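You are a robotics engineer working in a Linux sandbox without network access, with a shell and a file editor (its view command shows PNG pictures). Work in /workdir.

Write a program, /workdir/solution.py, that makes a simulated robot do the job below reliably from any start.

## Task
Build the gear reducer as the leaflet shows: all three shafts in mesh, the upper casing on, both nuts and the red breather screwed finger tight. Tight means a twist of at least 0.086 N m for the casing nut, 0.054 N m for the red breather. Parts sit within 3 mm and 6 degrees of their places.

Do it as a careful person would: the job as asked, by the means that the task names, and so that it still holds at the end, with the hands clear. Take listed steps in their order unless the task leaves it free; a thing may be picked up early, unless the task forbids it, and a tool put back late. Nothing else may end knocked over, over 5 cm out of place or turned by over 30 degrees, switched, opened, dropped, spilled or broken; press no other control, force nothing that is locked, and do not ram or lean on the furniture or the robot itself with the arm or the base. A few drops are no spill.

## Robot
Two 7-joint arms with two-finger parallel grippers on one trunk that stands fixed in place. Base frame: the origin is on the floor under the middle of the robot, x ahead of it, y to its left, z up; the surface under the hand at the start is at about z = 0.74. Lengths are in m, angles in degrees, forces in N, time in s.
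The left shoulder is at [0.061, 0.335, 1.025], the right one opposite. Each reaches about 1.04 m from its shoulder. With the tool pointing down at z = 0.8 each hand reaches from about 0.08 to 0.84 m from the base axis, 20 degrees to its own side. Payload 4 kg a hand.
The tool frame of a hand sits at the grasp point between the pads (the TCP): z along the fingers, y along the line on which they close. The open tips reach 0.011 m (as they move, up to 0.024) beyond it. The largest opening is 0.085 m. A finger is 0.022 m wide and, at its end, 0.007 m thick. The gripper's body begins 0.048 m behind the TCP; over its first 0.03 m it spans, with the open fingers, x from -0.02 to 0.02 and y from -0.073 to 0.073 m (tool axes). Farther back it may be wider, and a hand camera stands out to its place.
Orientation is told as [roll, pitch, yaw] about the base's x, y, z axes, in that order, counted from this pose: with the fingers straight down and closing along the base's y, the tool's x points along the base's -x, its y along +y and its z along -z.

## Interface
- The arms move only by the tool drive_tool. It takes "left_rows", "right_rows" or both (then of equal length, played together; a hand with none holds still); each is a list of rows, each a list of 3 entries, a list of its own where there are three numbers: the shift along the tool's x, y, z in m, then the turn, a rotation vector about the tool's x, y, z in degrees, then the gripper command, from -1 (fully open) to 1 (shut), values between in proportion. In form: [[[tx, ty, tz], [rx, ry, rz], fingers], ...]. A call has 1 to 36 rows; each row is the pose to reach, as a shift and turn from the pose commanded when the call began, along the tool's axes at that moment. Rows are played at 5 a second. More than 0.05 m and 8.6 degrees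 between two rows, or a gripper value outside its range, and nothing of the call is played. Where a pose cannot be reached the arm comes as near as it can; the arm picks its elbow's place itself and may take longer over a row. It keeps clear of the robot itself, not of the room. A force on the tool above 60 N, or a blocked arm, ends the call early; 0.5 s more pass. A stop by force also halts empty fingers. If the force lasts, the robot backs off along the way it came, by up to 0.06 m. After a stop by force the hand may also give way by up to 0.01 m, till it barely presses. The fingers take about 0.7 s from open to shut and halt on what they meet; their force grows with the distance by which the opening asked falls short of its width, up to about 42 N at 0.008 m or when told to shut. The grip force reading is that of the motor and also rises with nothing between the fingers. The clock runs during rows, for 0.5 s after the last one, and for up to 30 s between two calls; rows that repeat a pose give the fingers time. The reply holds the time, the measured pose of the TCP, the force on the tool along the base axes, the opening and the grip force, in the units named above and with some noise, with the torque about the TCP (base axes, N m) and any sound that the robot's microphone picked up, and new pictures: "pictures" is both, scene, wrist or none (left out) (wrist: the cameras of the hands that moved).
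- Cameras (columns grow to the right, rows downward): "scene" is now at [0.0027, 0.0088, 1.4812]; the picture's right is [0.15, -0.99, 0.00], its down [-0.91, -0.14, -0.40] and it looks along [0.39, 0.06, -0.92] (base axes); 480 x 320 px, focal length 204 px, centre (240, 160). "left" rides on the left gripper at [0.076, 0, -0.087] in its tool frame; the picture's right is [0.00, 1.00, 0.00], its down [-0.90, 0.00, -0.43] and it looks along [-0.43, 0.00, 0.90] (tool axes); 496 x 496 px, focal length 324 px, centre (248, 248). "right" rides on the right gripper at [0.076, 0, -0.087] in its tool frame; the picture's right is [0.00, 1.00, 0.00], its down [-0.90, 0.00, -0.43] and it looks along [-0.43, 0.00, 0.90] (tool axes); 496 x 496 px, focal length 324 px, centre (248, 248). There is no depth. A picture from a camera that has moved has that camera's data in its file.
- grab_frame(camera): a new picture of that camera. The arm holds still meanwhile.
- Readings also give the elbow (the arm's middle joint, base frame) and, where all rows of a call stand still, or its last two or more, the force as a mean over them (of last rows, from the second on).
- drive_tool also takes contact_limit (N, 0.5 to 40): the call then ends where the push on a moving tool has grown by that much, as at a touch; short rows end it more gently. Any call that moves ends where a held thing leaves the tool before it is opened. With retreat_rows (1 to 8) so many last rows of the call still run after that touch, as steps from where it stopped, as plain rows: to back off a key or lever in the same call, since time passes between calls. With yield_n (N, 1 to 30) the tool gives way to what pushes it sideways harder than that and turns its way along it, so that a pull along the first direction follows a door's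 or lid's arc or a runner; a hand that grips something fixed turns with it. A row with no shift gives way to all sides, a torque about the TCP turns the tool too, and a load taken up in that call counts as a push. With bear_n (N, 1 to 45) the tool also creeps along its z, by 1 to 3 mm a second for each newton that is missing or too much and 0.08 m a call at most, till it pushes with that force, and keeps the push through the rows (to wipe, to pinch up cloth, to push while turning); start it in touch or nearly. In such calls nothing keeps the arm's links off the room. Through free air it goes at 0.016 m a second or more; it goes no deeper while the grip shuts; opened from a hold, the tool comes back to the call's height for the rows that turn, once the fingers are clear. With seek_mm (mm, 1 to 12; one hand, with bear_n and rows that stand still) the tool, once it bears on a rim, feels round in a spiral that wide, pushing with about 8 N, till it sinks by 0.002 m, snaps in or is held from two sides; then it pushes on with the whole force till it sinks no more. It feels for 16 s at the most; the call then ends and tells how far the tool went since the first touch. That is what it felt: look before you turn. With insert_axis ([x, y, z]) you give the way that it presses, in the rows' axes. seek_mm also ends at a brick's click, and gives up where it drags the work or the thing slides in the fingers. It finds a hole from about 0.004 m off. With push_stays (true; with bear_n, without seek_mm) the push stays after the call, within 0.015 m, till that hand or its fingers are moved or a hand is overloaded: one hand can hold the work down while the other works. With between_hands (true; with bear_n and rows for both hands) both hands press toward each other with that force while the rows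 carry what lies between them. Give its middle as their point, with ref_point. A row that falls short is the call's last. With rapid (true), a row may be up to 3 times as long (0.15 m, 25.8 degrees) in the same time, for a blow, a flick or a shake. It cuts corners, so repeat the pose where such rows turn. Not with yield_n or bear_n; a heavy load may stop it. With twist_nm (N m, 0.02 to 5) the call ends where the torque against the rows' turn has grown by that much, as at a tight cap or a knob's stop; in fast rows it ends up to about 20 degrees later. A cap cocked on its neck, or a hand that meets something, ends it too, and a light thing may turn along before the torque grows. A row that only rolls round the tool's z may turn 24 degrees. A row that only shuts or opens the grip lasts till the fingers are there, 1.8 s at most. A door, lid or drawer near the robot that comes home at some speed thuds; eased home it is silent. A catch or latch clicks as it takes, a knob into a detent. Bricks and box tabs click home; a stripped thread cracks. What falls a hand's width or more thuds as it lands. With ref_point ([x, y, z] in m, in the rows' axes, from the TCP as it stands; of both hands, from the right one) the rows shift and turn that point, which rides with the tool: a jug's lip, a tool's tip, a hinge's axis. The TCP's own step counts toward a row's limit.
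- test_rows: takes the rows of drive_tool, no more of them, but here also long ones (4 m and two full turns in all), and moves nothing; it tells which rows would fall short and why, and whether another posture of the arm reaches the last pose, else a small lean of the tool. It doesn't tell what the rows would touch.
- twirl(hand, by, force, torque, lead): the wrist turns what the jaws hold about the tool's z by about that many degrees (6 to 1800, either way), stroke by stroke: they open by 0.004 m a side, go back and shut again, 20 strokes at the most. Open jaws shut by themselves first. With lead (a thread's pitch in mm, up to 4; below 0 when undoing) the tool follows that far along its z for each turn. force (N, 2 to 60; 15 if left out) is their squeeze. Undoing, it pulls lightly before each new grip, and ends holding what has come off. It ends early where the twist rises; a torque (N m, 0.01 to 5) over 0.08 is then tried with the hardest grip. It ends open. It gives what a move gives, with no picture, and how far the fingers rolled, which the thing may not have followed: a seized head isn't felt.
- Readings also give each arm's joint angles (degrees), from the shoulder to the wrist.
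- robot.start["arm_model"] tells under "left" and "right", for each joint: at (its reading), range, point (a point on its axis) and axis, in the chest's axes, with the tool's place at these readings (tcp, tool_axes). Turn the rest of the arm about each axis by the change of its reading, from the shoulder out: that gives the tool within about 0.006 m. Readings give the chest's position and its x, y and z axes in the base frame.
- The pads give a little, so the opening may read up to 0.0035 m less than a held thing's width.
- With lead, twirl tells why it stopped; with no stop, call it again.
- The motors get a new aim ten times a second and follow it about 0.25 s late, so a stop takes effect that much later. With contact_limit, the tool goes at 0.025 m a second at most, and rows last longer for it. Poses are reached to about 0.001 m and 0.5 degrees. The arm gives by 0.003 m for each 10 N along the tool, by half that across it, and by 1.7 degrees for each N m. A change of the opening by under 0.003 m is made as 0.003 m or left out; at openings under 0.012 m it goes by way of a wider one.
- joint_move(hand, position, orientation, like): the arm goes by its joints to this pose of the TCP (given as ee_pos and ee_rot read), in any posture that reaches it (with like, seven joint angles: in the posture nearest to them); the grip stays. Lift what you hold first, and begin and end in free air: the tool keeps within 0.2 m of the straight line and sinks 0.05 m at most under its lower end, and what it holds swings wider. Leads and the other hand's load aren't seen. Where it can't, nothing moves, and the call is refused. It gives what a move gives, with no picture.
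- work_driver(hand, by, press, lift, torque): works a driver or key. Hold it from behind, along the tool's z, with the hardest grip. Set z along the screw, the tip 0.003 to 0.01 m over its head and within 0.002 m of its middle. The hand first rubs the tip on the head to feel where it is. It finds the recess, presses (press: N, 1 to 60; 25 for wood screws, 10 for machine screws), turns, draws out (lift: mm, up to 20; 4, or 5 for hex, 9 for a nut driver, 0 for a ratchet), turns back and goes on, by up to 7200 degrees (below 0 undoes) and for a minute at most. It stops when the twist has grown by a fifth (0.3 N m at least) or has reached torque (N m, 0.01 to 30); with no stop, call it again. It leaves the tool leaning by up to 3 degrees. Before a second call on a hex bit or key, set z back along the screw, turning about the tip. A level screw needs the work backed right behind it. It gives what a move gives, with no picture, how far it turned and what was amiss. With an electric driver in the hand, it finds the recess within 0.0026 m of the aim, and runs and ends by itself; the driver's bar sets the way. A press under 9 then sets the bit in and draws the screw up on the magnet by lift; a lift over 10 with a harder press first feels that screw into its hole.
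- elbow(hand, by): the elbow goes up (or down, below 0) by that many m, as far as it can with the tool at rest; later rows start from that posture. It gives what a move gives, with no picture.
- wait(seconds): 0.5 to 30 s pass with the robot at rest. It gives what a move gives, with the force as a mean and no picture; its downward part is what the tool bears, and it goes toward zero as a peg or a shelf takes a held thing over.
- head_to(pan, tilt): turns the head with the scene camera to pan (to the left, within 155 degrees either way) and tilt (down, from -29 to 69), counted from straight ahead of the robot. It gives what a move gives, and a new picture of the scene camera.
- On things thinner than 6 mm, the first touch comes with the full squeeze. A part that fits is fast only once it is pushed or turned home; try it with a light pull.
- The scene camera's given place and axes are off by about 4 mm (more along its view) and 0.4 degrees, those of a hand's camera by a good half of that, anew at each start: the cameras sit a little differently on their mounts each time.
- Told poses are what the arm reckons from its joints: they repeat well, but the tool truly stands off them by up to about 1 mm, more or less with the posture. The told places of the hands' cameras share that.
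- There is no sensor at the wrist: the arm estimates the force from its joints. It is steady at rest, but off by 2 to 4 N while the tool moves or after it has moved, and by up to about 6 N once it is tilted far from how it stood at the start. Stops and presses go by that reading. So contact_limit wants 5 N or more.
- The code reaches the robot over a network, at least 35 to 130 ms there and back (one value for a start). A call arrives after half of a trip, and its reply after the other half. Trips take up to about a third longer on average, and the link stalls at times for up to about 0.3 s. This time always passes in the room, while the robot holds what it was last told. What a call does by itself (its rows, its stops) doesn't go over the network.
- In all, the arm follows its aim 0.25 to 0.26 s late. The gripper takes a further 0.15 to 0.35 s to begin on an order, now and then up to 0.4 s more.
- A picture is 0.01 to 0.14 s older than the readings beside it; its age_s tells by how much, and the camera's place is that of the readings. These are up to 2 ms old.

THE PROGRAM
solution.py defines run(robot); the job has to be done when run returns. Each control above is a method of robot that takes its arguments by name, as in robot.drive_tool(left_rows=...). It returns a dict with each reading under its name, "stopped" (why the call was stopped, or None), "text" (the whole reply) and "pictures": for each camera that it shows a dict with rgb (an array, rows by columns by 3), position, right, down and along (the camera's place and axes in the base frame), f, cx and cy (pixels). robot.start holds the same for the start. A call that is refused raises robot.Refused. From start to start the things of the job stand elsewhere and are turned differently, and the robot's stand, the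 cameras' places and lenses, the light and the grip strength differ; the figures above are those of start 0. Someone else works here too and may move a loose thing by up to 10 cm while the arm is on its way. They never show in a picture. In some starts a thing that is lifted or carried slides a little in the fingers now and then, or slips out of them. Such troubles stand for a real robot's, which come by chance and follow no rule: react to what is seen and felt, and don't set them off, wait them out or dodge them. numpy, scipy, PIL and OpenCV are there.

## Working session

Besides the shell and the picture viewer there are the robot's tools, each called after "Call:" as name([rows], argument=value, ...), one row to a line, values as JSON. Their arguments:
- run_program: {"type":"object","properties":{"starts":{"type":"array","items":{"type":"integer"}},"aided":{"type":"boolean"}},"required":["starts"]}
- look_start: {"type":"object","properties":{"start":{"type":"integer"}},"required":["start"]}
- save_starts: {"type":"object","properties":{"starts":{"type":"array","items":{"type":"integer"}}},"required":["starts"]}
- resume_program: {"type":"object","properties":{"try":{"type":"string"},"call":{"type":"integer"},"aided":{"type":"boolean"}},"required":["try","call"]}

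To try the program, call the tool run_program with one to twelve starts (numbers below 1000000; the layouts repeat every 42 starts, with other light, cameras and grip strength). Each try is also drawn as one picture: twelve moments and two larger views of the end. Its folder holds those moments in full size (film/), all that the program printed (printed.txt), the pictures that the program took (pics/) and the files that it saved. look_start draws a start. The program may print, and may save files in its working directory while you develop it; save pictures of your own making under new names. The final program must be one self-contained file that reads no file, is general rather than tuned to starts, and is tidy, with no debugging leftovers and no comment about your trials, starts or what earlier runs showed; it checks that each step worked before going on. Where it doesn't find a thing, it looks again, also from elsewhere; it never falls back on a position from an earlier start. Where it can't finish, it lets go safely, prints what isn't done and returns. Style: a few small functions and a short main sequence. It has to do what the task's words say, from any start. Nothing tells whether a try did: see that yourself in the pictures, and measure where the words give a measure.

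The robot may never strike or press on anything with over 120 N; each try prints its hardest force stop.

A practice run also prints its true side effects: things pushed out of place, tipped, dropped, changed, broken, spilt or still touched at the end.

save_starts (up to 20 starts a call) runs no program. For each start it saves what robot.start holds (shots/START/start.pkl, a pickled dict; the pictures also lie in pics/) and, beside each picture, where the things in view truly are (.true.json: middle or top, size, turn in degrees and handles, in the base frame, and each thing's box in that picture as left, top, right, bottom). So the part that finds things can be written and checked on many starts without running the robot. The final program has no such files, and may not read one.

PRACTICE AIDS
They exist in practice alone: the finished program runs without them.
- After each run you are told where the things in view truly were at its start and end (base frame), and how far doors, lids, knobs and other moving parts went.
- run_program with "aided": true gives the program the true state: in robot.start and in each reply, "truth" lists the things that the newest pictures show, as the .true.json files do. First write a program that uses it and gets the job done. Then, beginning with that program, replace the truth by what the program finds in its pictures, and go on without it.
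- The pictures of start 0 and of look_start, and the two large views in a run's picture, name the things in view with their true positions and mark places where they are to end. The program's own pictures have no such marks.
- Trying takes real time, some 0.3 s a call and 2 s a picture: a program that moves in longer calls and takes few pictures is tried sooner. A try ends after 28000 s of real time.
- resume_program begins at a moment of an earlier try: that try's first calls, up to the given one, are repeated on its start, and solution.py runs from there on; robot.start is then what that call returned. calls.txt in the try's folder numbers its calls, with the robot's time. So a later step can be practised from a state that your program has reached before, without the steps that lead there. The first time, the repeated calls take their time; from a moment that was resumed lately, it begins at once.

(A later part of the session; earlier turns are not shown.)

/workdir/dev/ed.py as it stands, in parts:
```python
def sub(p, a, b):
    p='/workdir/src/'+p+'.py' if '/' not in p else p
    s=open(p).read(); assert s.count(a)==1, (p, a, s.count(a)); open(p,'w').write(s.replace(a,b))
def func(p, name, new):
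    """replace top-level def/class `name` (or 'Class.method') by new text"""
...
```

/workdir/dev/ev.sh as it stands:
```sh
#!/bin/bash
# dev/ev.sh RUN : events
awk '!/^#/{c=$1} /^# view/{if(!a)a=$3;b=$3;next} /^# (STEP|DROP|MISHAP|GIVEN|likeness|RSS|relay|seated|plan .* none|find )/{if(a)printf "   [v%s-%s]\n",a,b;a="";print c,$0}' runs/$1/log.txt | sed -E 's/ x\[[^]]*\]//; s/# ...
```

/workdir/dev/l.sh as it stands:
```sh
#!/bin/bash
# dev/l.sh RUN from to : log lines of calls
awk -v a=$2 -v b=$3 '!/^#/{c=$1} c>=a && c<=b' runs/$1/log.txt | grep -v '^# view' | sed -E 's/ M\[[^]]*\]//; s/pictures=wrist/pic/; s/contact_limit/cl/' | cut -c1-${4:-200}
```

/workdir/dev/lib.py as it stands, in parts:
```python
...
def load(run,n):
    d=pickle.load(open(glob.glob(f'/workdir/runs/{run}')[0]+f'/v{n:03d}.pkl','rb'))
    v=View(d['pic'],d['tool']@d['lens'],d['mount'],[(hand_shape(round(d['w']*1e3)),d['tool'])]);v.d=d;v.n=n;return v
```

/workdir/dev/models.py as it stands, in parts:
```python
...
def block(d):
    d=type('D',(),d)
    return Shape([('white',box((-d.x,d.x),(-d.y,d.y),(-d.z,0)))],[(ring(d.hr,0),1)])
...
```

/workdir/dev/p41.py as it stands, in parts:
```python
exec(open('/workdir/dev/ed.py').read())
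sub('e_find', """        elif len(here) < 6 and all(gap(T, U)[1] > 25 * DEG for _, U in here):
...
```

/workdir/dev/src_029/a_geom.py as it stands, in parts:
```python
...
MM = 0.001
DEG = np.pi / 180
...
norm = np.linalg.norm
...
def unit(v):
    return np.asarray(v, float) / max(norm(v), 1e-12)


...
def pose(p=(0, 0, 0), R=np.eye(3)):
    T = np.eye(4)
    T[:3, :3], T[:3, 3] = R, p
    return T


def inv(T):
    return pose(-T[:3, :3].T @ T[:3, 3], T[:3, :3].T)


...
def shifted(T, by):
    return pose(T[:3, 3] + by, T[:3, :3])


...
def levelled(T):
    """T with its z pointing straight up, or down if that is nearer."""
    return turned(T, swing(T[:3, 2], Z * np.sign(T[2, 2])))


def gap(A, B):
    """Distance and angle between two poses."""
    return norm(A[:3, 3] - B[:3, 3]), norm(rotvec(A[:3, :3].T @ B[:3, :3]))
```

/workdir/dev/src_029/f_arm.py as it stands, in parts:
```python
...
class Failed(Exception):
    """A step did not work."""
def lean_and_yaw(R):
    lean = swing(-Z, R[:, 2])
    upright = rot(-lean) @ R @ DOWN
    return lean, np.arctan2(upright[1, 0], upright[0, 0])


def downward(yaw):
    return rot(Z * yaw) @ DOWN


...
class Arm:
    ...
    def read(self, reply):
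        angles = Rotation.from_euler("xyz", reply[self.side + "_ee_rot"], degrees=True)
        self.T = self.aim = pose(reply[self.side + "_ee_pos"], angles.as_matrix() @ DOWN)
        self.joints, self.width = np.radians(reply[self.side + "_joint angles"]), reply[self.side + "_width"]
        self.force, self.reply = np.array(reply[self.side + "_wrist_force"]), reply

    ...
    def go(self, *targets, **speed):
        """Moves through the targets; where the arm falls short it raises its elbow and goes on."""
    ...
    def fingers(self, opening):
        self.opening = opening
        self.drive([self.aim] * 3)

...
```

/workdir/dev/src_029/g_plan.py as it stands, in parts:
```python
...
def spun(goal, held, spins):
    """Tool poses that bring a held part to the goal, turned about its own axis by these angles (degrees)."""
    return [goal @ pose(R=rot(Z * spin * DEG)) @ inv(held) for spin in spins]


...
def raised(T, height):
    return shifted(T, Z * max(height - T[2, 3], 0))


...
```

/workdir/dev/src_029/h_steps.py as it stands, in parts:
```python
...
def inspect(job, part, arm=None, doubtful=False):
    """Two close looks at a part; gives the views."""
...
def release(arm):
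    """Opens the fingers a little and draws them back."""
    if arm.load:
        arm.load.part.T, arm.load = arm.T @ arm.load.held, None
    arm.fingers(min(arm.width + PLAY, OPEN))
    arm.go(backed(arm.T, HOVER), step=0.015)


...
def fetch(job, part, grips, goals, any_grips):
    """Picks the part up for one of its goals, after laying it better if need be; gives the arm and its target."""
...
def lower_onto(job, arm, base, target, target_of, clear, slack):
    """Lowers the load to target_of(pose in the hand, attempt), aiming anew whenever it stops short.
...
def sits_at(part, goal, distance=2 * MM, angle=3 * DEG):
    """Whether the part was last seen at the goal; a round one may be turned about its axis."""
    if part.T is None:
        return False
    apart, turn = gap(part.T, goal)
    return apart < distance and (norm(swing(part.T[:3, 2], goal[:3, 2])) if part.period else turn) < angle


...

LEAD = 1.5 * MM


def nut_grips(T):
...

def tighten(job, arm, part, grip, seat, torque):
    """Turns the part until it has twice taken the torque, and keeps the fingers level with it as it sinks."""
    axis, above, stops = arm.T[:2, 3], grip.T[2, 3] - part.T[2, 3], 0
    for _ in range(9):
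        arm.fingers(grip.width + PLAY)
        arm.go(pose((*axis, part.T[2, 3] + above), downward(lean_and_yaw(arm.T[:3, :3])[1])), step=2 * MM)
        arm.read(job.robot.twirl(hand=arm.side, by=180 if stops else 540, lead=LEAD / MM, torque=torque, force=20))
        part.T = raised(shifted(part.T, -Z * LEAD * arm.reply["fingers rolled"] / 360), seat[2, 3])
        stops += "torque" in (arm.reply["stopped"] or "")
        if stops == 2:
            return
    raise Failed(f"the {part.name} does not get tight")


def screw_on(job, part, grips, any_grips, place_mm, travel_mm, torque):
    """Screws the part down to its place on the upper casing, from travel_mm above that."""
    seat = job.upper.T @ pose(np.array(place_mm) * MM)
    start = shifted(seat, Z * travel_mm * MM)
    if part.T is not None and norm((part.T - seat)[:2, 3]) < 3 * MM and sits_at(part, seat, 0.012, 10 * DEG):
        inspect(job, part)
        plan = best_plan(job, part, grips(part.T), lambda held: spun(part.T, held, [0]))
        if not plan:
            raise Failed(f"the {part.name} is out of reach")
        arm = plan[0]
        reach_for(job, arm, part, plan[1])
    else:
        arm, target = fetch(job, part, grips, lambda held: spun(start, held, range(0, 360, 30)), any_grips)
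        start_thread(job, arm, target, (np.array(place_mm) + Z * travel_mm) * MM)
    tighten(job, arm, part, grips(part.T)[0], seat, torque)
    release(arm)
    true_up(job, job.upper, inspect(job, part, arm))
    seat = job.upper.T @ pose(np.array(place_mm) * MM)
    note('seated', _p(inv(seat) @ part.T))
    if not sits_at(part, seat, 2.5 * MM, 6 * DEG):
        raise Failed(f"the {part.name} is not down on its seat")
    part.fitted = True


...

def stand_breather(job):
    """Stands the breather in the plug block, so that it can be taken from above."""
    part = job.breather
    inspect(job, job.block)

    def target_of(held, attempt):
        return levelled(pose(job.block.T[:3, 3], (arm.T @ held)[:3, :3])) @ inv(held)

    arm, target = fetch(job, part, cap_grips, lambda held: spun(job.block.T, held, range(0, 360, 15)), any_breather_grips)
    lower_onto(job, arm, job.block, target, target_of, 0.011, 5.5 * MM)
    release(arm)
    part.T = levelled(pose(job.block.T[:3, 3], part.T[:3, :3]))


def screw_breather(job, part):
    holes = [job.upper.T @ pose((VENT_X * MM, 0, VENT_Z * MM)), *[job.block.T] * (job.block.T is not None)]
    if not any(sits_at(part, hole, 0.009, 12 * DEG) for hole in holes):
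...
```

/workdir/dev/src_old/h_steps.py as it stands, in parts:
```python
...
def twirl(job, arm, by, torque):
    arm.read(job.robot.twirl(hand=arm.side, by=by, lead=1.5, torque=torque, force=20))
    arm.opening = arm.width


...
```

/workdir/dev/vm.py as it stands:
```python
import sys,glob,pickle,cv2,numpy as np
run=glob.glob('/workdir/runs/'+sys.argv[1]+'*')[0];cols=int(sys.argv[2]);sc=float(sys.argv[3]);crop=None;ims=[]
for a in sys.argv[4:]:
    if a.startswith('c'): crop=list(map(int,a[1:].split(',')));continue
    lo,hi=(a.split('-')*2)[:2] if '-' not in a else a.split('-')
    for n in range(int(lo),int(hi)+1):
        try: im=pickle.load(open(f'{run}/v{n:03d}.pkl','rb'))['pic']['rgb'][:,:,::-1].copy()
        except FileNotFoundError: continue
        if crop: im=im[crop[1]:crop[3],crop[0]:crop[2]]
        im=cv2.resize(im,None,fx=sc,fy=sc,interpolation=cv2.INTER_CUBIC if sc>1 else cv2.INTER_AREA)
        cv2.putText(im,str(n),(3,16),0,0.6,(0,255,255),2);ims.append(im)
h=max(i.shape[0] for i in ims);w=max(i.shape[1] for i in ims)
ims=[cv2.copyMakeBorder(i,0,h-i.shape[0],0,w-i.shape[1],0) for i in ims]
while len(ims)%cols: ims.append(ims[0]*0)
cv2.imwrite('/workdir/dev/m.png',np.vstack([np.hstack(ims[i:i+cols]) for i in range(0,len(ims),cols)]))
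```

```bash
cd /workdir; for d in runs/0[12]*_*; do [ -f $d/log.txt ] && echo "$(grep -oE ' g[0-9.]+ ' $d/log.txt | tr -d ' g' | sort -n | tail -5 | head -1) ${d##*_}"; done | sort -n | awk '$1>5{printf "%s(%s) ",$1,$2}'; echo; dev/ev.sh 029_start69 | tail -22; dev/l.sh 029_start69 335 362 250
```

```text
20.4(start68) 23.2(start42) 23.3(start55) 24.2(start6) 24.3(start6) 24.3(start62) 26.2(start58) 27.2(start66) 27.3(start1) 27.3(start60) 28.2(start13) 28.2(start25) 28.2(start53) 28.3(start47) 29.0(start3) 29.2(start28) 29.2(start3) 29.3(start3) 30.3(start54) 31.2(start61) 32.1(start64) 32.4(start56) 32.8(start57) 33.2(start52) 33.2(start57) 34.1(start51) 34.3(start44) 34.3(start69) 35.2(start2) 35.3(start46) 35.3(start46) 35.3(start71) 36.3(start63) 37.2(start4) 37.2(start65) 37.4(start59) 38.2(start50) 38.2(start67) 38.6(start43) 38.9(start19) 39.1(start19) 39.2(start43) 40.2(start70) 41.2(start49) 41.3(start49) 42.0(start0) 42.1(start0) 42.1(start0) 43.2(start12) 43.2(start8) 44.1(start5) 44.4(start5) 44.6(start48) 45.0(start48) 45.2(start48) 45.2(start48) 45.3(start48) 
154 seated [-0.2, 0.2, 0.1] z[-0.012, -0.002, 1.0]
154 STEP 4 pinion shaft
   [v45-51]
183 seated [0.5, -0.3, -0.7] z[0.002, 0.005, 1.0]
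183 seated [0.3, -0.0, -0.3] z[-0.001, -0.002, 1.0]
183 seated [-0.1, 0.8, -0.3] z[-0.003, -0.016, 1.0]
183 STEP 5 upper casing
   [v52-59]
217 seated [0.5, 0.4, -0.2] z[-0.0, 0.003, 1.0]
217 STEP 6 casing nut
   [v60-66]
266 seated [0.0, -0.5, -0.3] z[-0.0, 0.0, 1.0]
266 STEP 7 casing nut
   [v67-73]
315 seated [0.2, -0.7, -0.2] z[0.0, 0.0, 1.0]
315 STEP 8 red breather
   [v74-83]
361 MISHAP the red breather would not go down into its place
361 STEP 9 red breather
   [v84-115]
503 seated [0.0, -0.4, 0.3] z[0.0, 0.0, 1.0]
506 RSS 297
335 914.8 r D 7 cl=10 p[562.6 -240.9 769.1] r[0.1 37.1 54.8] F[1.0 -1.1 1.3] w30.8 g0.1 q[26.0 68.0 11.0 54.0 10.0 89.0 -147.0]   
336 916.4 r D 3 p[562.7 -240.7 769.1] r[0.1 37.1 54.8] F[0.9 -1.1 1.2] w20.0 g33.4 q[26.0 68.0 11.0 54.0 10.0 89.0 -147.0]   
337 917.8 r D 4 p[563.0 -240.6 783.1] r[0.1 37.1 54.8] F[-0.1 -1.1 1.5] w20.0 g34.1 q[26.0 67.0 11.0 54.0 10.0 90.0 -146.0]   
338 918.6 r D 1 pic p[563.0 -240.6 782.8] r[0.1 37.1 54.8] F[-0.1 -1.1 1.5] w20.0 g34.0 q[26.0 67.0 11.0 54.0 10.0 90.0 -146.0]   
# check_load BREATHER v[79] [548.7, -261.3, 762.8] z[0.575, 0.816, 0.052] x[0.033, 0.04, -0.999] moved [0.2, 0.1, -0.2] [-0.8, 0.4, -0.1] s[0.56]
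340 925.2 r D 26 p[524.7 -324.6 787.4] r[14.8 -46.2 -154.1] F[-0.6 0.0 0.4] w20.0 g33.6 q[6.0 71.0 -22.0 56.0 39.0 103.0 1.0]   
341 927.4 r D 8 p[456.9 -368.2 800.2] r[0.0 -49.0 -134.9] F[2.8 0.0 1.1] w19.6 g33.6 q[-0.0 63.0 -25.0 77.0 40.0 95.0 8.0]   
# carry  [0.6s]
342 928.2 r D 1 pic p[457.0 -368.3 800.4] r[0.1 -49.0 -134.9] F[2.8 0.0 1.1] w19.6 g34.1 q[-0.0 63.0 -25.0 77.0 40.0 95.0 8.0]   
# check_load BREATHER v[80] [444.6, -380.9, 773.1] z[-0.012, 0.024, 1.0] x[-0.719, -0.695, 0.008] moved [0.6, 0.2, -0.8] [-2.0, -0.1, -0.8] s[0.43]
# check_load BREATHER v[80] [442.2, -383.8, 772.9] z[0.005, 0.062, 0.998] x[-0.715, -0.697, 0.047] moved [-1.7, -2.7, -1.0] [-4.2, 0.9, -0.6] s[0.56]
# check_load BREATHER v[80] [424.9, -400.4, 766.4] z[-0.052, -0.026, 0.998] x[-0.709, -0.704, -0.055] moved [-14.8, -15.0, -2.2] [0.8, -2.4, -0.1] s[0.28]
# check_load BREATHER v[80] [446.3, -378.5, 779.2] z[-0.102, -0.06, 0.993] x[-0.72, -0.685, -0.115] moved [-1.9, -1.7, 0.0] [2.8, -5.2, -1.4] s[0.29]
# check_load BREATHER v[80] [443.0, -381.9, 773.1] z[-0.183, 0.177, 0.967] x[-0.842, -0.535, -0.061] moved [-1.0, -0.8, -0.8] [0.9, -0.3, 0.3] s[0.21]
# check_load BREATHER v[80] [444.4, -380.1, 773.8] z[0.143, -0.161, 0.976] x[-0.555, -0.83, -0.056] moved [0.5, 0.9, -0.1] [-1.1, -2.9, -1.5] s[0.26]
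# true_up BLOCK v[80] [445.3, -380.2, 752.7] z[0.0, -0.0, 1.0] x[0.005, 1.0, 0.0] moved [0.3, 0.6, 1.2] [-0.0, 0.0, -0.2] s[0.62]
343 929.7 r D 4 p[460.6 -366.1 792.0] r[-3.2 -46.4 -132.5] F[1.9 -0.5 2.8] w19.6 g33.4 q[-2.0 63.0 -26.0 77.0 39.0 93.0 10.0]   
344 931.5 r D 6 cl=10 p[460.3 -366.0 788.1] r[-3.1 -46.7 -132.6] F[0.1 -0.4 3.0] w19.6 g34.1 q[-2.0 64.0 -26.0 77.0 39.0 93.0 10.0] STOP stopped in row 6 (right hand): the force on the tool changed by as much as was asked; the commanded pose now lies
345 932.9 r D 4 cl=10 p[460.1 -366.1 788.3] r[-3.1 -46.0 -132.6] F[0.4 -0.4 2.6] w19.6 g33.3 q[-2.0 63.0 -26.0 77.0 39.0 92.0 10.0] STOP stopped in row 4 (right hand): the force on the tool changed by as much as was asked; the commanded pose now lies
# short 7.104632427813784
346 934.3 r D 4 p[460.4 -366.9 804.0] r[-3.0 -46.0 -132.7] F[-0.1 -0.7 0.3] w19.6 g33.9 q[-2.0 62.0 -26.0 77.0 38.0 94.0 10.0]   
347 935.2 r D 1 pic p[460.3 -366.9 803.8] r[-3.1 -46.0 -132.6] F[-0.2 -0.7 0.3] w19.6 g33.6 q[-2.0 62.0 -26.0 77.0 38.0 94.0 10.0]   
# check_load BREATHER v[81] [445.8, -380.6, 775.2] z[-0.011, -0.007, 1.0] x[-0.715, -0.699, -0.013] moved [0.1, -0.0, -0.1] [0.3, -0.4, 0.1] s[0.54]
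# true_up BLOCK v[81] [445.4, -380.1, 752.8] z[0.0, -0.0, 1.0] x[0.002, 1.0, 0.0] moved [0.2, 0.1, 0.1] [-0.0, 0.0, 0.1] s[0.63]
348 936.6 r D 4 p[460.4 -366.4 791.7] r[-3.6 -46.3 -132.2] F[-0.3 0.2 3.2] w19.6 g33.8 q[-2.0 63.0 -26.0 77.0 39.0 93.0 10.0]   
349 938.4 r D 6 cl=10 p[460.9 -366.1 787.9] r[-3.6 -47.0 -132.3] F[-0.2 0.4 3.3] w19.6 g33.8 q[-1.0 64.0 -25.0 76.0 39.0 94.0 10.0] STOP stopped in row 6 (right hand): the force on the tool changed by as much as was asked; the commanded pose now lies
350 939.8 r D 4 cl=10 p[460.7 -365.8 787.8] r[-3.3 -47.3 -132.5] F[0.4 1.2 3.1] w19.6 g33.8 q[-1.0 64.0 -25.0 76.0 39.0 94.0 10.0] STOP stopped in row 4 (right hand): the force on the tool changed by as much as was asked; the commanded pose now lies 
# short 6.672181419845047
351 941.2 r D 4 p[460.2 -367.0 803.9] r[-3.8 -46.2 -132.1] F[2.3 -0.1 1.2] w19.6 g34.0 q[-2.0 62.0 -26.0 77.0 38.0 94.0 11.0]   
352 942.0 r D 1 pic p[460.2 -367.0 803.6] r[-3.8 -46.2 -132.1] F[2.3 -0.1 1.3] w19.6 g33.4 q[-2.0 62.0 -26.0 77.0 38.0 94.0 11.0]   
# check_load BREATHER v[82] [445.5, -380.6, 775.1] z[-0.004, -0.015, 1.0] x[-0.713, -0.701, -0.013] moved [-0.0, 0.0, -0.0] [0.2, -0.1, 0.2] s[0.56]
# true_up BLOCK v[82] [445.5, -380.2, 752.6] z[0.0, 0.0, 1.0] x[0.003, 1.0, -0.0] moved [0.0, -0.1, -0.2] [-0.0, 0.0, -0.1] s[0.62]
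353 943.7 r D 5 p[459.5 -366.7 791.8] r[-3.3 -46.6 -132.0] F[1.0 -1.2 0.3] w19.6 g32.9 q[-1.0 63.0 -25.0 77.0 38.0 93.0 10.0]   
354 945.4 r D 6 cl=10 p[460.0 -366.6 787.9] r[-3.3 -46.8 -132.1] F[1.0 0.1 1.9] w19.6 g33.8 q[-1.0 64.0 -25.0 77.0 39.0 93.0 10.0] STOP stopped in row 5 (right hand): the force on the tool changed by as much as was asked; the commanded pose now lies 
355 946.8 r D 4 cl=10 p[460.5 -366.4 787.8] r[-3.2 -47.1 -132.7] F[1.1 0.4 2.3] w19.6 g34.0 q[-1.0 64.0 -24.0 76.0 38.0 93.0 10.0] STOP stopped in row 4 (right hand): the force on the tool changed by as much as was asked; the commanded pose now lies 
# short 6.918829297655749
356 948.2 r D 4 p[459.5 -366.1 803.7] r[-2.7 -46.8 -133.0] F[1.0 0.5 0.5] w19.6 g33.6 q[-1.0 62.0 -25.0 77.0 38.0 94.0 10.0]   
357 949.0 r D 1 pic p[459.5 -366.1 803.5] r[-2.7 -46.8 -133.0] F[1.0 0.5 0.6] w19.6 g33.3 q[-1.0 62.0 -25.0 77.0 38.0 94.0 10.0]   
# check_load BREATHER v[83] [444.8, -380.2, 775.1] z[-0.009, -0.0, 1.0] x[-0.712, -0.702, -0.007] moved [0.0, -0.1, -0.0] [0.1, -0.1, 0.2] s[0.54]
# true_up BLOCK v[83] [445.7, -380.0, 752.7] z[0.0, 0.0, 1.0] x[0.003, 1.0, -0.0] moved [0.3, 0.1, 0.1] [-0.0, 0.0, 0.1] s[0.63]
358 950.4 r D 4 p[460.7 -366.3 792.1] r[-3.3 -47.1 -132.7] F[0.6 -1.5 1.6] w19.6 g33.6 q[-1.0 63.0 -24.0 76.0 38.0 94.0 11.0]   
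359 952.1 r D 6 cl=10 p[460.7 -365.8 787.7] r[-3.3 -47.1 -132.7] F[-0.8 -1.5 2.8] w19.6 g34.3 q[-1.0 64.0 -24.0 76.0 38.0 93.0 11.0] STOP stopped in row 5 (right hand): the force on the tool changed by as much as was asked; the commanded pose now lie
360 953.5 r D 4 cl=10 p[460.9 -365.6 787.6] r[-3.1 -47.4 -132.8] F[-1.0 -1.5 2.4] w19.6 g34.2 q[-0.0 64.0 -24.0 76.0 38.0 93.0 11.0] STOP stopped in row 4 (right hand): the force on the tool changed by as much as was asked; the commanded pose now lie
# short 6.661034003154209
361 954.9 r D 4 p[459.5 -366.3 803.8] r[-3.6 -47.0 -132.0] F[-0.1 -0.9 1.8] w19.6 g34.0 q[-1.0 62.0 -24.0 77.0 38.0 94.0 12.0]   
# MISHAP the red breather would not go down into its place
# ENDED 8 call 361 cpu 2
# STEP 9 red breather
362 956.0 r wait seconds=0.5 p[459.4 -366.3 803.4] r[-3.1 -46.7 -132.4] F[-0.3 -1.0 1.7] w19.6 g33.8 q[-1.0 62.0 -24.0 77.0 38.0 94.0 11.0]   
```

```bash
cd /workdir; python3 - <<'EOF'
import pickle, numpy as np
np.set_printoptions(precision=1, suppress=True)
for n in (77,78,79,80,81,82,83):
    d=pickle.load(open(f'runs/029_start69/v{n:03d}.pkl','rb'))
    t=d['truth']
    items = t if isinstance(t,list) else t.get('things', t)
    print(n, 'tool', d['tool'][:3,3]*1e3, 'cam', np.array(d['pic']['position'])*1e3, np.round(d['pic']['along'],2).tolist())
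    for it in items:
        if any(k in str(it.get('name')) for k in ('breather','block')):
            print('   ', {k:v for k,v in it.items() if k in ('name','middle','size','turn','top','turned')})
    if d['load']: 
        T=d['tool']@d['load'][1]; print('    held est', T[:3,3]*1e3, np.round(T[:3,2],3).tolist(), 'middle', (T[:3,3]+T[:3,2]*0.0059)*1e3)
EOF
python3 dev/vm.py 029_start69 2 1 79-82
```

```text
77 tool [ 547.7 -259.7  844.1] cam [ 547.3 -192.5  937.4] [0.0, -0.34, -0.94]
    {'name': 'red breather', 'size': [0.022, 0.02, 0.026]}
    {'name': 'plug block', 'size': [0.05, 0.044, 0.012]}
78 tool [ 577.9 -219.2  805.2] cam [ 573.3 -225.5  919.5] [-0.12, -0.16, -0.98]
    {'name': 'red breather', 'size': [0.022, 0.02, 0.026]}
    {'name': 'plug block', 'size': [0.05, 0.044, 0.012]}
79 tool [ 563.  -240.6  782.8] cam [ 558.1 -247.   897.3] [-0.12, -0.16, -0.98]
    {'name': 'red breather', 'size': [0.022, 0.02, 0.026]}
    {'name': 'plug block', 'size': [0.05, 0.044, 0.012]}
    held est [ 548.5 -261.4  763. ] [0.573, 0.817, 0.067] middle [ 551.9 -256.6  763.4]
80 tool [ 457.  -368.3  800.4] cam [ 538.  -286.6  799.7] [-0.68, -0.68, -0.27]
    {'name': 'red breather', 'size': [0.022, 0.02, 0.026]}
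    {'name': 'plug block', 'size': [0.05, 0.044, 0.012]}
    held est [ 444.  -381.1  773.9] [-0.011, -0.012, 1.0] middle [ 443.9 -381.1  779.8]
81 tool [ 460.3 -366.9  803.8] cam [ 541.4 -285.3  809.1] [-0.68, -0.66, -0.32]
    {'name': 'red breather', 'size': [0.022, 0.02, 0.026]}
    {'name': 'plug block', 'size': [0.05, 0.044, 0.012]}
    held est [ 445.8 -380.6  775.3] [-0.004, -0.002, 1.0] middle [ 445.7 -380.6  781.2]
82 tool [ 460.2 -367.   803.6] cam [ 541.  -285.1  808.4] [-0.68, -0.66, -0.31]
    {'name': 'red breather', 'size': [0.022, 0.02, 0.026]}
    {'name': 'plug block', 'size': [0.05, 0.044, 0.012]}
    held est [ 445.5 -380.6  775.1] [-0.003, -0.011, 1.0] middle [ 445.5 -380.7  781. ]
83 tool [ 459.5 -366.1  803.5] cam [ 540.9 -284.9  807.1] [-0.68, -0.67, -0.3]
    {'name': 'red breather', 'size': [0.022, 0.02, 0.026]}
    {'name': 'plug block', 'size': [0.05, 0.044, 0.012]}
    held est [ 444.8 -380.1  775.2] [-0.007, 0.002, 1.0] middle [ 444.8 -380.1  781.1]
```

View /workdir/dev/m.png

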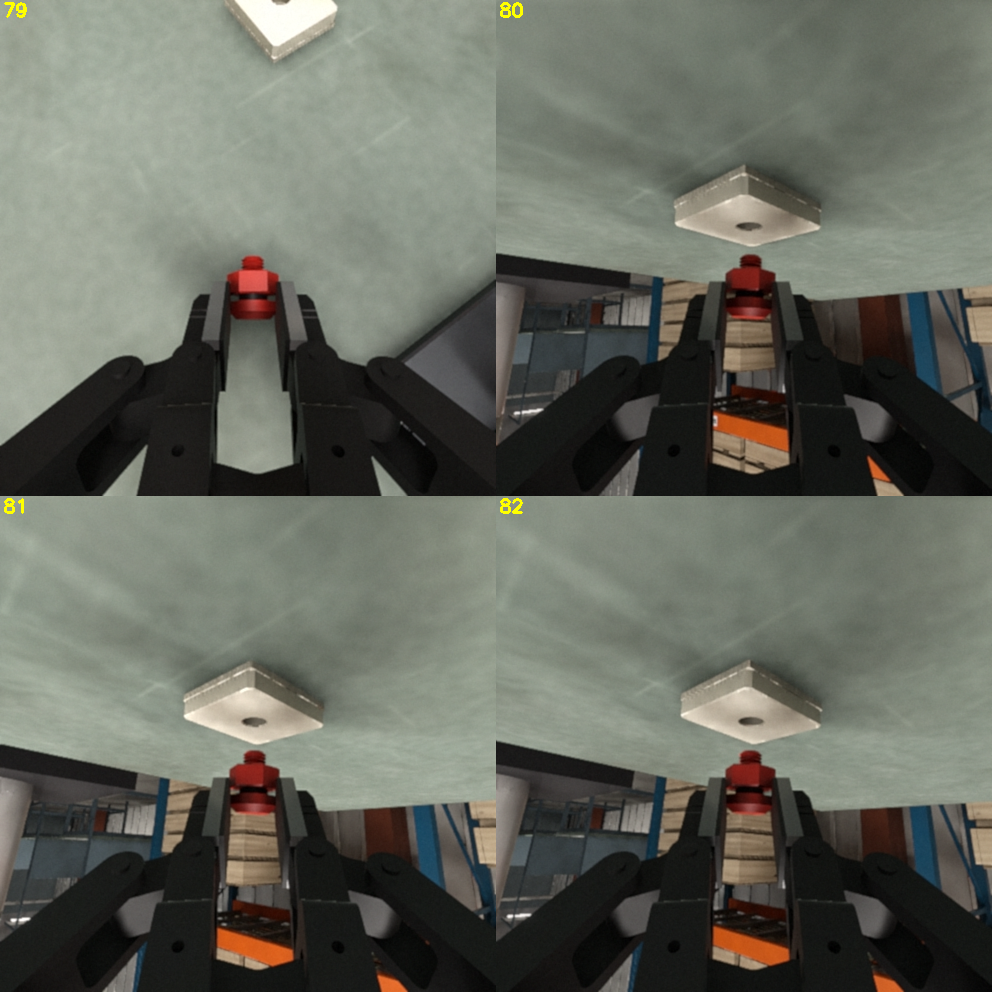

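```bash
cd /workdir; python3 - <<'EOF'
import pickle, numpy as np
np.set_printoptions(precision=1, suppress=True)
for n in (78,79,80,81,82,83):
    d=pickle.load(open(f'runs/029_start69/v{n:03d}.pkl','rb'))
    for it in d['truth']:
        if any(k in str(it.get('name')) for k in ('breather','block')):
            print(n, {k:v for k,v in it.items() if k not in ('size','box','handles')})
    if d['load']: 
        T=d['tool']@d['load'][1]; print('    held est', T[:3,3]*1e3, np.round(T[:3,2],3).tolist(), 'middle', (T[:3,3]+T[:3,2]*0.0059)*1e3, 'in hand', d['load'][1][:3,3]*1e3)
EOF
grep -h "check_load BREATHER" runs/02[6-9]_*/log.txt | awk '{print}' | sed -E 's/ x\[[^]]*\]//' | cut -c1-170 | head -90
```

```text
78 {'name': 'red breather', 'centre': [0.551, -0.257, 0.75], 'yaw': 145.0, 'tilt': 88, 'foot_top_z': [0.739, 0.76]}
78 {'name': 'plug block', 'centre': [0.445, -0.38, 0.746], 'yaw': -90.0, 'tilt': 0, 'foot_top_z': [0.74, 0.752]}
79 {'name': 'red breather', 'centre': [0.551, -0.256, 0.763], 'yaw': 145.0, 'tilt': 88, 'foot_top_z': [0.753, 0.774]}
79 {'name': 'plug block', 'centre': [0.445, -0.38, 0.746], 'yaw': -90.0, 'tilt': 0, 'foot_top_z': [0.74, 0.752]}
    held est [ 548.5 -261.4  763. ] [0.573, 0.817, 0.067] middle [ 551.9 -256.6  763.4] in hand [ 8.3 -0.2 31.1]
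80 {'name': 'red breather', 'centre': [0.444, -0.381, 0.778], 'yaw': -33.0, 'tilt': 2, 'foot_top_z': [0.764, 0.792]}
80 {'name': 'plug block', 'centre': [0.445, -0.38, 0.746], 'yaw': -90.0, 'tilt': 0, 'foot_top_z': [0.74, 0.752]}
    held est [ 444.  -381.1  773.9] [-0.011, -0.012, 1.0] middle [ 443.9 -381.1  779.8] in hand [ 8.  -0.3 31.2]
81 {'name': 'red breather', 'centre': [0.448, -0.378, 0.78], 'yaw': -33.0, 'tilt': 3, 'foot_top_z': [0.767, 0.794]}
81 {'name': 'plug block', 'centre': [0.445, -0.38, 0.746], 'yaw': -90.0, 'tilt': 0, 'foot_top_z': [0.74, 0.752]}
    held est [ 445.8 -380.6  775.3] [-0.004, -0.002, 1.0] middle [ 445.7 -380.6  781.2] in hand [ 6.7  0.4 34.2]
82 {'name': 'red breather', 'centre': [0.447, -0.379, 0.78], 'yaw': -33.0, 'tilt': 3, 'foot_top_z': [0.767, 0.794]}
82 {'name': 'plug block', 'centre': [0.445, -0.38, 0.746], 'yaw': -90.0, 'tilt': 0, 'foot_top_z': [0.74, 0.752]}
    held est [ 445.5 -380.6  775.1] [-0.003, -0.011, 1.0] middle [ 445.5 -380.7  781. ] in hand [ 6.8  0.5 34.2]
83 {'name': 'red breather', 'centre': [0.447, -0.378, 0.78], 'yaw': -33.0, 'tilt': 2, 'foot_top_z': [0.767, 0.794]}
83 {'name': 'plug block', 'centre': [0.445, -0.38, 0.746], 'yaw': -90.0, 'tilt': 0, 'foot_top_z': [0.74, 0.752]}
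    held est [ 444.8 -380.1  775.2] [-0.007, 0.002, 1.0] middle [ 444.8 -380.1  781.1] in hand [ 6.8  0.4 34.2]
# check_load BREATHER v[107] [493.1, -209.5, 763.2] z[0.498, 0.863, 0.083] moved [0.3, 0.3, 0.0] [0.5, -0.4, -0.5] s[0.6]
# check_load BREATHER v[111] [479.4, -219.3, 763.9] z[0.863, 0.503, 0.042] moved [-0.4, -0.1, 0.2] [-0.5, -0.2, -0.1] s[0.6]
# check_load BREATHER v[112] [495.7, -330.2, 774.8] z[0.001, 0.012, 1.0] moved [-0.0, -0.2, 0.1] [-0.4, -0.2, -0.7] s[0.56]
# check_load BREATHER v[116] [495.3, -332.6, 765.2] z[-0.005, 0.006, 1.0] moved [0.3, -0.6, 0.0] [-0.2, -0.3, -0.1] s[0.53]
# check_load BREATHER v[117] [531.6, -22.0, 868.9] z[-0.008, 0.007, 1.0] moved [-0.0, 0.0, 0.0] [-0.1, 0.0, 0.2] s[0.55]
# check_load BREATHER v[285] [470.8, -129.3, 763.5] z[0.943, -0.324, 0.077] moved [-0.1, 0.2, -0.0] [-0.2, -0.6, 0.1] s[0.54]
# check_load BREATHER v[289] [449.7, -99.8, 763.8] z[-0.008, -0.998, 0.064] moved [-0.1, -0.2, -0.2] [0.1, 0.2, -0.3] s[0.68]
# check_load BREATHER v[313] [525.4, -458.7, 763.0] z[0.764, 0.643, 0.053] moved [0.4, -0.2, -0.1] [0.0, 2.2, 1.0] s[0.57]
# check_load BREATHER v[313] [525.1, -459.0, 763.2] z[0.763, 0.647, -0.01] moved [0.1, -0.5, 0.0] [-1.2, 5.8, 1.2] s[0.65]
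# check_load BREATHER v[313] [524.3, -459.6, 755.9] z[0.74, 0.617, 0.269] moved [3.0, 2.0, -0.9] [8.1, -7.4, 0.9] s[0.32]
# check_load BREATHER v[313] [527.6, -456.9, 779.5] z[0.765, 0.644, 0.034] moved [-1.1, -1.4, 9.9] [-1.5, 2.3, 0.9] s[0.26]
# check_load BREATHER v[313] [525.4, -459.2, 763.1] z[0.886, 0.454, 0.092] moved [0.5, -0.7, -0.1] [2.0, 2.1, 3.1] s[0.21]
# check_load BREATHER v[313] [524.9, -458.6, 763.0] z[0.695, 0.719, 0.008] moved [-0.0, -0.1, -0.1] [-6.2, 1.5, -8.2] s[0.33]
# check_load BREATHER v[337] [546.0, -379.2, 766.4] z[-0.012, -0.012, 1.0] moved [-0.1, 0.5, 0.0] [0.6, -0.5, -0.2] s[0.63]
# check_load BREATHER v[338] [545.1, -380.1, 774.1] z[-0.017, -0.013, 1.0] moved [0.0, 0.1, 0.0] [0.3, -0.4, -0.2] s[0.63]
# check_load BREATHER v[342] [544.0, -379.1, 766.5] z[-0.015, -0.012, 1.0] moved [0.3, -0.3, 0.0] [0.3, -0.8, 0.3] s[0.58]
# check_load BREATHER v[343] [580.0, -73.1, 868.1] z[-0.001, 0.015, 1.0] moved [-0.1, 0.0, -0.0] [0.1, 0.1, -0.4] s[0.53]
# check_load BREATHER v[127] [405.0, -12.1, 763.6] z[0.451, -0.89, 0.066] moved [0.2, -0.1, -0.2] [0.1, 0.0, 0.1] s[0.64]
# check_load BREATHER v[128] [494.7, -279.9, 774.1] z[0.0, -0.002, 1.0] moved [-0.0, -0.1, 0.1] [-0.1, -0.0, -0.0] s[0.7]
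# check_load BREATHER v[132] [496.0, -281.7, 764.7] z[-0.013, 0.0, 1.0] moved [0.4, -0.5, 0.0] [-0.0, -0.5, -0.4] s[0.54]
# check_load BREATHER v[133] [530.1, 26.7, 868.7] z[-0.01, 0.003, 1.0] moved [0.0, -0.0, 0.0] [-0.0, -0.2, -0.1] s[0.51]
# check_load BREATHER v[121] [249.0, -260.1, 763.4] z[-0.906, -0.417, 0.077] moved [-0.4, -0.5, 0.1] [-0.3, -0.5, 1.0] s[0.48]
# check_load BREATHER v[125] [478.0, -402.0, 764.0] z[-0.535, 0.841, 0.074] moved [-0.4, 0.4, -0.4] [-0.5, -0.6, -0.3] s[0.56]
# check_load BREATHER v[126] [393.8, -280.5, 775.9] z[-0.023, 0.014, 1.0] moved [-0.3, 0.6, 0.7] [-0.2, -0.8, -0.1] s[0.53]
# check_load BREATHER v[130] [394.3, -280.9, 766.9] z[-0.006, 0.008, 1.0] moved [-0.1, -0.5, -0.0] [-0.0, -0.5, 0.5] s[0.51]
# check_load BREATHER v[131] [429.2, 27.8, 868.0] z[-0.018, 0.003, 1.0] moved [-0.0, -0.1, 0.0] [-0.1, -0.4, -0.1] s[0.54]
# check_load BREATHER v[78] [493.3, -237.5, 764.1] z[-0.205, -0.977, 0.056] moved [-0.0, -0.0, 0.0] [0.2, -0.7, 0.8] s[0.55]
# check_load BREATHER v[79] [444.6, -380.1, 774.5] z[0.015, -0.008, 1.0] moved [-0.1, -0.0, 0.1] [-0.2, 0.5, 0.6] s[0.54]
# check_load BREATHER v[83] [445.4, -378.7, 765.2] z[-0.013, -0.019, 1.0] moved [0.3, 0.9, 0.0] [0.9, -0.6, -0.1] s[0.55]
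# check_load BREATHER v[130] [388.8, -54.2, 763.3] z[0.953, 0.295, 0.07] moved [0.4, -0.0, -0.0] [0.1, -0.0, -0.2] s[0.58]
# check_load BREATHER v[154] [391.7, -184.8, 763.0] z[0.945, 0.318, 0.072] moved [0.1, -0.5, -0.0] [0.2, 0.0, -4.5] s[0.31]
# check_load BREATHER v[154] [392.2, -184.2, 761.7] z[0.97, 0.216, 0.112] moved [0.6, 0.1, -1.3] [1.9, -1.9, -10.4] s[0.52]
# check_load BREATHER v[154] [398.9, -184.1, 747.4] z[0.91, 0.414, 0.016] moved [7.4, 0.2, -7.7] [-0.3, 3.3, 1.4] s[0.26]
# check_load BREATHER v[154] [388.3, -185.8, 775.4] z[0.878, 0.341, -0.336] moved [-3.2, -1.4, 4.3] [-3.5, 24.2, -2.7] s[0.24]
# check_load BREATHER v[154] [392.1, -183.7, 761.8] z[0.988, 0.104, 0.113] moved [0.6, 0.6, -1.2] [1.6, -2.3, 3.0] s[0.54]
# check_load BREATHER v[154] [392.9, -184.5, 761.0] z[0.711, 0.694, 0.109] moved [1.4, -0.2, -2.0] [0.4, -2.6, 1.0] s[0.18]
# check_load BREATHER v[158] [480.7, -280.8, 764.5] z[-0.837, 0.544, 0.057] moved [0.8, -0.2, 0.6] [-0.8, -0.1, 0.9] s[0.56]
# check_load BREATHER v[159] [445.0, -379.9, 774.8] z[0.006, -0.004, 1.0] moved [0.1, -0.2, 0.3] [0.0, -0.2, 0.1] s[0.62]
# check_load BREATHER v[163] [446.6, -380.7, 766.2] z[-0.01, 0.008, 1.0] moved [0.4, -0.2, 0.0] [-0.2, -0.5, -0.1] s[0.53]
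# check_load BREATHER v[164] [480.5, -73.8, 869.6] z[-0.012, 0.005, 1.0] moved [0.8, -1.8, 0.1] [-0.3, 0.0, 0.6] s[0.47]
# check_load BREATHER v[164] [479.8, -71.8, 872.8] z[-0.021, 0.012, 1.0] moved [0.1, 0.3, 3.3] [-0.7, -0.5, 1.3] s[0.55]
# check_load BREATHER v[164] [481.9, -76.9, 865.3] z[-0.22, 0.433, 0.874] moved [2.2, -4.8, 3.9] [-25.9, -12.4, 0.4] s[0.45]
# check_load BREATHER v[164] [479.5, -71.3, 871.6] z[0.077, -0.186, 0.98] moved [-0.2, 0.7, -5.8] [10.8, 5.1, 0.9] s[0.51]
# check_load BREATHER v[164] [479.5, -72.0, 872.7] z[-0.014, 0.011, 1.0] moved [-0.2, 0.1, 3.2] [-0.4, -0.1, 0.8] s[0.41]
# check_load BREATHER v[164] [479.4, -70.8, 873.7] z[-0.013, -0.011, 1.0] moved [-0.3, 1.3, 4.2] [0.5, -0.0, -1.3] s[0.44]
# check_load BREATHER v[100] [568.0, -239.1, 763.1] z[0.899, -0.43, 0.082] moved [0.4, 0.0, -0.0] [0.1, -0.6, -0.4] s[0.51]
# check_load BREATHER v[104] [480.7, -279.6, 763.3] z[0.854, 0.519, 0.046] moved [-0.2, 0.0, 0.1] [-0.5, 1.1, 0.9] s[0.62]
# check_load BREATHER v[105] [544.9, -378.7, 772.1] z[0.002, -0.018, 1.0] moved [-0.1, 1.3, -1.6] [0.1, -1.1, -0.7] s[0.49]
# check_load BREATHER v[105] [544.3, -376.5, 772.2] z[0.087, -0.303, 0.949] moved [-0.6, 3.6, -1.5] [16.7, 3.8, -0.0] s[0.29]
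# check_load BREATHER v[105] [548.7, -391.4, 768.0] z[0.054, -0.144, 0.988] moved [2.3, -5.5, -0.4] [7.3, 1.8, 0.1] s[0.28]
# check_load BREATHER v[105] [543.8, -371.7, 779.4] z[0.015, -0.065, 0.998] moved [0.4, 2.6, 0.4] [2.8, -0.5, 1.4] s[0.26]
# check_load BREATHER v[105] [545.1, -377.7, 772.6] z[-0.201, -0.205, 0.958] moved [0.2, 2.4, -1.1] [8.6, 2.2, 0.3] s[0.23]
# check_load BREATHER v[105] [544.3, -380.4, 772.0] z[0.285, -0.014, 0.958] moved [-0.6, -0.3, -1.7] [5.6, 1.1, -0.6] s[0.22]
# check_load BREATHER v[129] [477.6, -284.5, 764.1] z[0.873, 0.484, 0.06] moved [0.2, -0.3, 0.1] [-0.6, 0.3, -0.8] s[0.54]
# check_load BREATHER v[130] [544.7, -379.7, 775.1] z[-0.01, -0.016, 1.0] moved [-0.0, -0.1, 0.2] [-0.0, -0.3, -0.3] s[0.65]
# check_load BREATHER v[134] [545.8, -379.9, 766.6] z[-0.011, 0.004, 1.0] moved [0.2, 0.3, -0.0] [-0.1, -0.5, -0.4] s[0.48]
# check_load BREATHER v[135] [581.1, -73.7, 869.1] z[-0.009, 0.005, 1.0] moved [0.1, -0.1, -0.0] [-0.2, 0.1, 0.7] s[0.53]
# check_load BREATHER v[98] [278.5, -36.5, 764.0] z[-0.971, 0.234, 0.057] moved [0.5, 0.3, 0.3] [0.1, -0.6, -0.5] s[0.53]
# check_load BREATHER v[99] [394.9, -230.1, 774.6] z[-0.02, -0.005, 1.0] moved [0.0, -0.1, 0.1] [-0.2, -0.5, -0.4] s[0.62]
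# check_load BREATHER v[103] [393.9, -230.9, 765.4] z[0.005, 0.006, 1.0] moved [-0.1, -0.6, 0.0] [-0.2, 0.3, -0.4] s[0.53]
# check_load BREATHER v[104] [429.8, 77.1, 868.6] z[0.006, 0.004, 1.0] moved [0.0, -0.0, 0.0] [0.1, 0.3, 0.2] s[0.56]
# check_load BREATHER v[121] [723.7, 61.2, 763.7] z[-0.974, -0.215, 0.076] moved [0.4, 0.2, 0.1] [-0.1, 0.3, -0.0] s[0.54]
# check_load BREATHER v[125] [479.2, 260.0, 763.5] z[0.523, -0.851, 0.053] moved [-0.2, 0.4, 0.3] [0.9, 0.1, 0.9] s[0.56]
# check_load BREATHER v[126] [543.6, -280.4, 774.5] z[0.011, -0.01, 1.0] moved [-0.0, -0.2, 0.1] [-0.2, 0.1, -0.1] s[0.56]
# check_load BREATHER v[130] [545.2, -280.5, 766.6] z[-0.017, -0.014, 1.0] moved [0.5, 0.5, 0.0] [0.7, -0.8, 0.1] s[0.53]
# check_load BREATHER v[131] [581.9, 26.7, 868.4] z[-0.009, 0.02, 1.0] moved [0.0, -0.0, -0.0] [-0.0, 0.0, 0.6] s[0.51]
# check_load BREATHER v[145] [536.7, -206.3, 763.4] z[0.857, -0.514, 0.051] moved [-0.1, 0.2, 0.0] [0.7, 0.7, 0.2] s[0.54]
# check_load BREATHER v[146] [396.4, -381.1, 774.9] z[-0.028, 0.001, 1.0] moved [0.2, -0.4, -0.0] [-0.3, -1.0, -0.4] s[0.51]
# check_load BREATHER v[190] [396.7, -379.0, 766.0] z[-0.013, -0.011, 1.0] moved [0.9, 0.0, 0.0] [0.3, -0.7, -0.1] s[0.47]
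# check_load BREATHER v[191] [430.6, -72.8, 867.4] z[-0.004, 0.012, 1.0] moved [-0.1, -0.0, 0.0] [-0.1, 0.2, 0.2] s[0.49]
# check_load BREATHER v[99] [638.0, -87.1, 762.9] z[-0.354, 0.932, 0.076] moved [-0.4, 0.2, -0.0] [0.4, -0.1, 0.7] s[0.52]
# check_load BREATHER v[103] [480.2, -128.7, 763.4] z[0.874, -0.484, 0.049] moved [-0.1, 0.4, 0.2] [0.6, 0.8, 0.8] s[0.53]
# check_load BREATHER v[104] [545.2, -230.5, 774.1] z[0.024, 0.008, 1.0] moved [0.1, -0.1, 0.1] [-0.9, 0.2, 0.3] s[0.55]
# check_load BREATHER v[108] [542.9, -230.3, 765.4] z[0.002, 0.013, 1.0] moved [-0.6, -0.0, 0.0] [-0.1, 0.3, -0.8] s[0.48]
# check_load BREATHER v[109] [581.9, 78.4, 868.9] z[0.002, 0.003, 1.0] moved [-0.1, -0.0, 0.0] [-0.1, -0.0, 0.0] s[0.5]
# check_load BREATHER v[122] [503.9, -214.1, 763.1] z[0.509, -0.859, 0.05] moved [-0.2, 0.2, 0.1] [1.0, 0.3, 0.2] s[0.63]
# check_load BREATHER v[123] [495.3, -280.3, 774.6] z[0.014, -0.026, 1.0] moved [0.0, -0.1, 0.0] [0.1, 0.2, 0.2] s[0.65]
# check_load BREATHER v[127] [496.1, -280.1, 765.4] z[-0.006, 0.006, 1.0] moved [0.9, 0.2, 0.0] [-0.1, -0.4, -0.7] s[0.54]
# check_load BREATHER v[128] [530.7, 27.0, 869.2] z[-0.007, 0.007, 1.0] moved [0.2, 0.0, 0.0] [-0.4, -0.1, 0.4] s[0.57]
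# check_load BREATHER v[78] [472.8, -477.6, 763.2] z[0.05, -0.997, 0.052] moved [0.2, 0.3, 0.2] [0.9, -0.5, 0.9] s[0.65]
# check_load BREATHER v[79] [495.0, -430.7, 774.8] z[-0.022, 0.013, 1.0] moved [0.0, 0.2, 0.1] [0.3, -0.4, 0.3] s[0.66]
# check_load BREATHER v[83] [494.9, -429.0, 765.8] z[-0.014, -0.011, 1.0] moved [0.5, 0.9, 0.0] [0.6, -0.5, 0.2] s[0.56]
# check_load BREATHER v[84] [530.3, -123.2, 867.6] z[0.002, 0.01, 1.0] moved [0.2, 0.0, 0.0] [-0.1, 0.1, 0.3] s[0.57]
# check_load BREATHER v[78] [379.4, -132.2, 763.1] z[0.719, -0.692, 0.062] moved [0.0, 0.4, 0.2] [0.1, 0.6, -0.4] s[0.57]
# check_load BREATHER v[79] [393.6, -280.2, 774.2] z[-0.01, -0.007, 1.0] moved [0.0, -0.1, 0.0] [-0.3, -0.2, -0.3] s[0.62]
# check_load BREATHER v[83] [395.9, -281.2, 765.2] z[-0.01, -0.001, 1.0] moved [0.4, -0.2, 0.0] [0.1, -0.5, 0.4] s[0.55]
# check_load BREATHER v[84] [430.1, 27.0, 868.6] z[-0.01, 0.006, 1.0] moved [-0.0, 0.0, 0.0] [-0.1, -0.4, -0.1] s[0.55]
# check_load BREATHER v[78] [366.2, -2.1, 763.2] z[0.972, -0.219, 0.082] moved [0.4, 0.1, -0.0] [-0.2, -0.6, 0.2] s[0.59]
# check_load BREATHER v[82] [450.9, -160.5, 763.6] z[-0.862, 0.503, 0.066] moved [0.0, 0.2, -0.0] [0.1, -0.1, -0.2] s[0.63]
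# check_load BREATHER v[83] [445.8, -280.0, 774.8] z[-0.009, 0.002, 1.0] moved [-0.0, -0.1, 0.1] [0.1, -0.1, -0.1] s[0.71]
```

```bash
cd /workdir; cat dev/ed.py; python3 - <<'EOF'
exec(open('/workdir/dev/ed.py').read())
func('h_steps','tighten','''def tighten(job, arm, part, grip, seat, torque):
    """Turns the part until it takes the torque twice, the second time at once; the fingers sink with it.

    A weak grip would ride round the corners, so less torque is asked of it.
    """
    axis, above, stops = arm.T[:2, 3], grip.T[2, 3] - part.T[2, 3], 0
    arm.fingers(0)
    torque = float(np.clip(arm.reply[arm.side + "_grip_force"] * LEVER, LEAST_TORQUE, torque))
    for _ in range(10):
        arm.fingers(grip.width + PLAY)
        arm.go(pose((*axis, part.T[2, 3] + above), downward(lean_and_yaw(arm.T[:3, :3])[1])), step=2 * MM)
        arm.read(job.robot.twirl(hand=arm.side, by=180 if stops else 540, lead=LEAD / MM, torque=torque, force=20))
        rolled, stopped = arm.reply["fingers rolled"], "torque" in (arm.reply["stopped"] or "")
        part.T = raised(shifted(part.T, -Z * LEAD * rolled / 360), seat[2, 3])
        if stopped and stops and rolled < 20:
            return
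        stops += stopped
    raise Failed(f"the {part.name} does not get tight")


def on_thread(job, part, seat):
    """Whether a close look shows the part on its thread already."""
    if part.T is None or gap(part.T, seat)[0] > 0.02:
        return False
    inspect(job, part)
    return norm((part.T - seat)[:2, 3]) < 3 * MM and sits_at(part, seat, 0.012, 10 * DEG)
''')
sub('h_steps','''    if part.T is not None and norm((part.T - seat)[:2, 3]) < 3 * MM and sits_at(part, seat, 0.012, 10 * DEG):
        inspect(job, part)
''','''    if on_thread(job, part, seat):
''')
sub('h_steps','LEAD = 1.5 * MM\n','LEAD = 1.5 * MM\nLEVER, LEAST_TORQUE = 7.5 * MM, 0.14\n')
func('h_steps','stand_breather','''def stand_breather(job):
    """Stands the breather in the plug block, so that it can be taken from above."""
    def goals(held):
        return spun(job.block.T, held, range(0, 360, 15))

    def target_of(held, attempt):
        along_sight = unit(arm.T[:3, 2] * (1, 1, 0)) * (0, 0, 2.2, -2.2)[attempt] * MM
        return levelled(pose(job.block.T[:3, 3] + along_sight, (arm.T @ held)[:3, :3])) @ inv(held)

    part = job.breather
    inspect(job, job.block)
    arm, target = fetch(job, part, cap_grips, goals, any_breather_grips)
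    lower_onto(job, arm, job.block, target, target_of, 0.011, 5.5 * MM)
    release(arm)
    part.T = levelled(pose(job.block.T[:3, 3], part.T[:3, :3]))
''')
EOF
awk 'length>120{print FILENAME": "FNR": "$0}' src/*.py
```

```text
def sub(p, a, b):
    p='/workdir/src/'+p+'.py' if '/' not in p else p
    s=open(p).read(); assert s.count(a)==1, (p, a, s.count(a)); open(p,'w').write(s.replace(a,b))
def func(p, name, new):
    """replace top-level def/class `name` (or 'Class.method') by new text"""
    import ast
    p='/workdir/src/'+p+'.py'
    s=open(p).read(); body=ast.parse(s).body
    for n in name.split('.'):
        node=next(x for x in body if getattr(x,'name',None)==n); body=getattr(node,'body',[])
    L=s.split('\n'); a=min([node.lineno]+[d.lineno for d in node.decorator_list])-1
    if new.strip(): L[a:node.end_lineno]=new.strip('\n').split('\n')
    else: L[a:node.end_lineno+(1 if '.' in name else 2)]=[]
    open(p,'w').write('\n'.join(L))
src/e_find.py: 83:     labels = cv2.connectedComponents((from_above(views, pictures, grid, BENCH) > 0.74).astype(np.uint8), connectivity=4)[1]
src/e_find.py: 114:         turns = np.arange(0, 360, 10 if shape.radius > 0.1 else 15) if abs(rest[2, 2]) < 0.99 or not part.period else [0]
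src/f_arm.py: 110:             return "every row is in reach" in self.robot.test_rows(**self.rows(poses[::-len(poses) // 36][::-1]))["text"]
src/g_plan.py: 181:     ends, out = [norm(points - T[:2, 3], axis=1).argmin() for T in (arm.T, target)], norm(points - arm.pivots[0, :2], axis=1)
src/h_steps.py: 21:         self.loose = [self.upper, self.rest, self.block, self.output, self.pinion, self.counter, self.breather, *self.nuts]
src/h_steps.py: 171:     T, scores = refine(part.shape, part.T, [view], (2, 2, 0.2, 0.3, 0.3, 2), (5, 3, 2, 1.5, 1), job.obstacles(part), sight)
```

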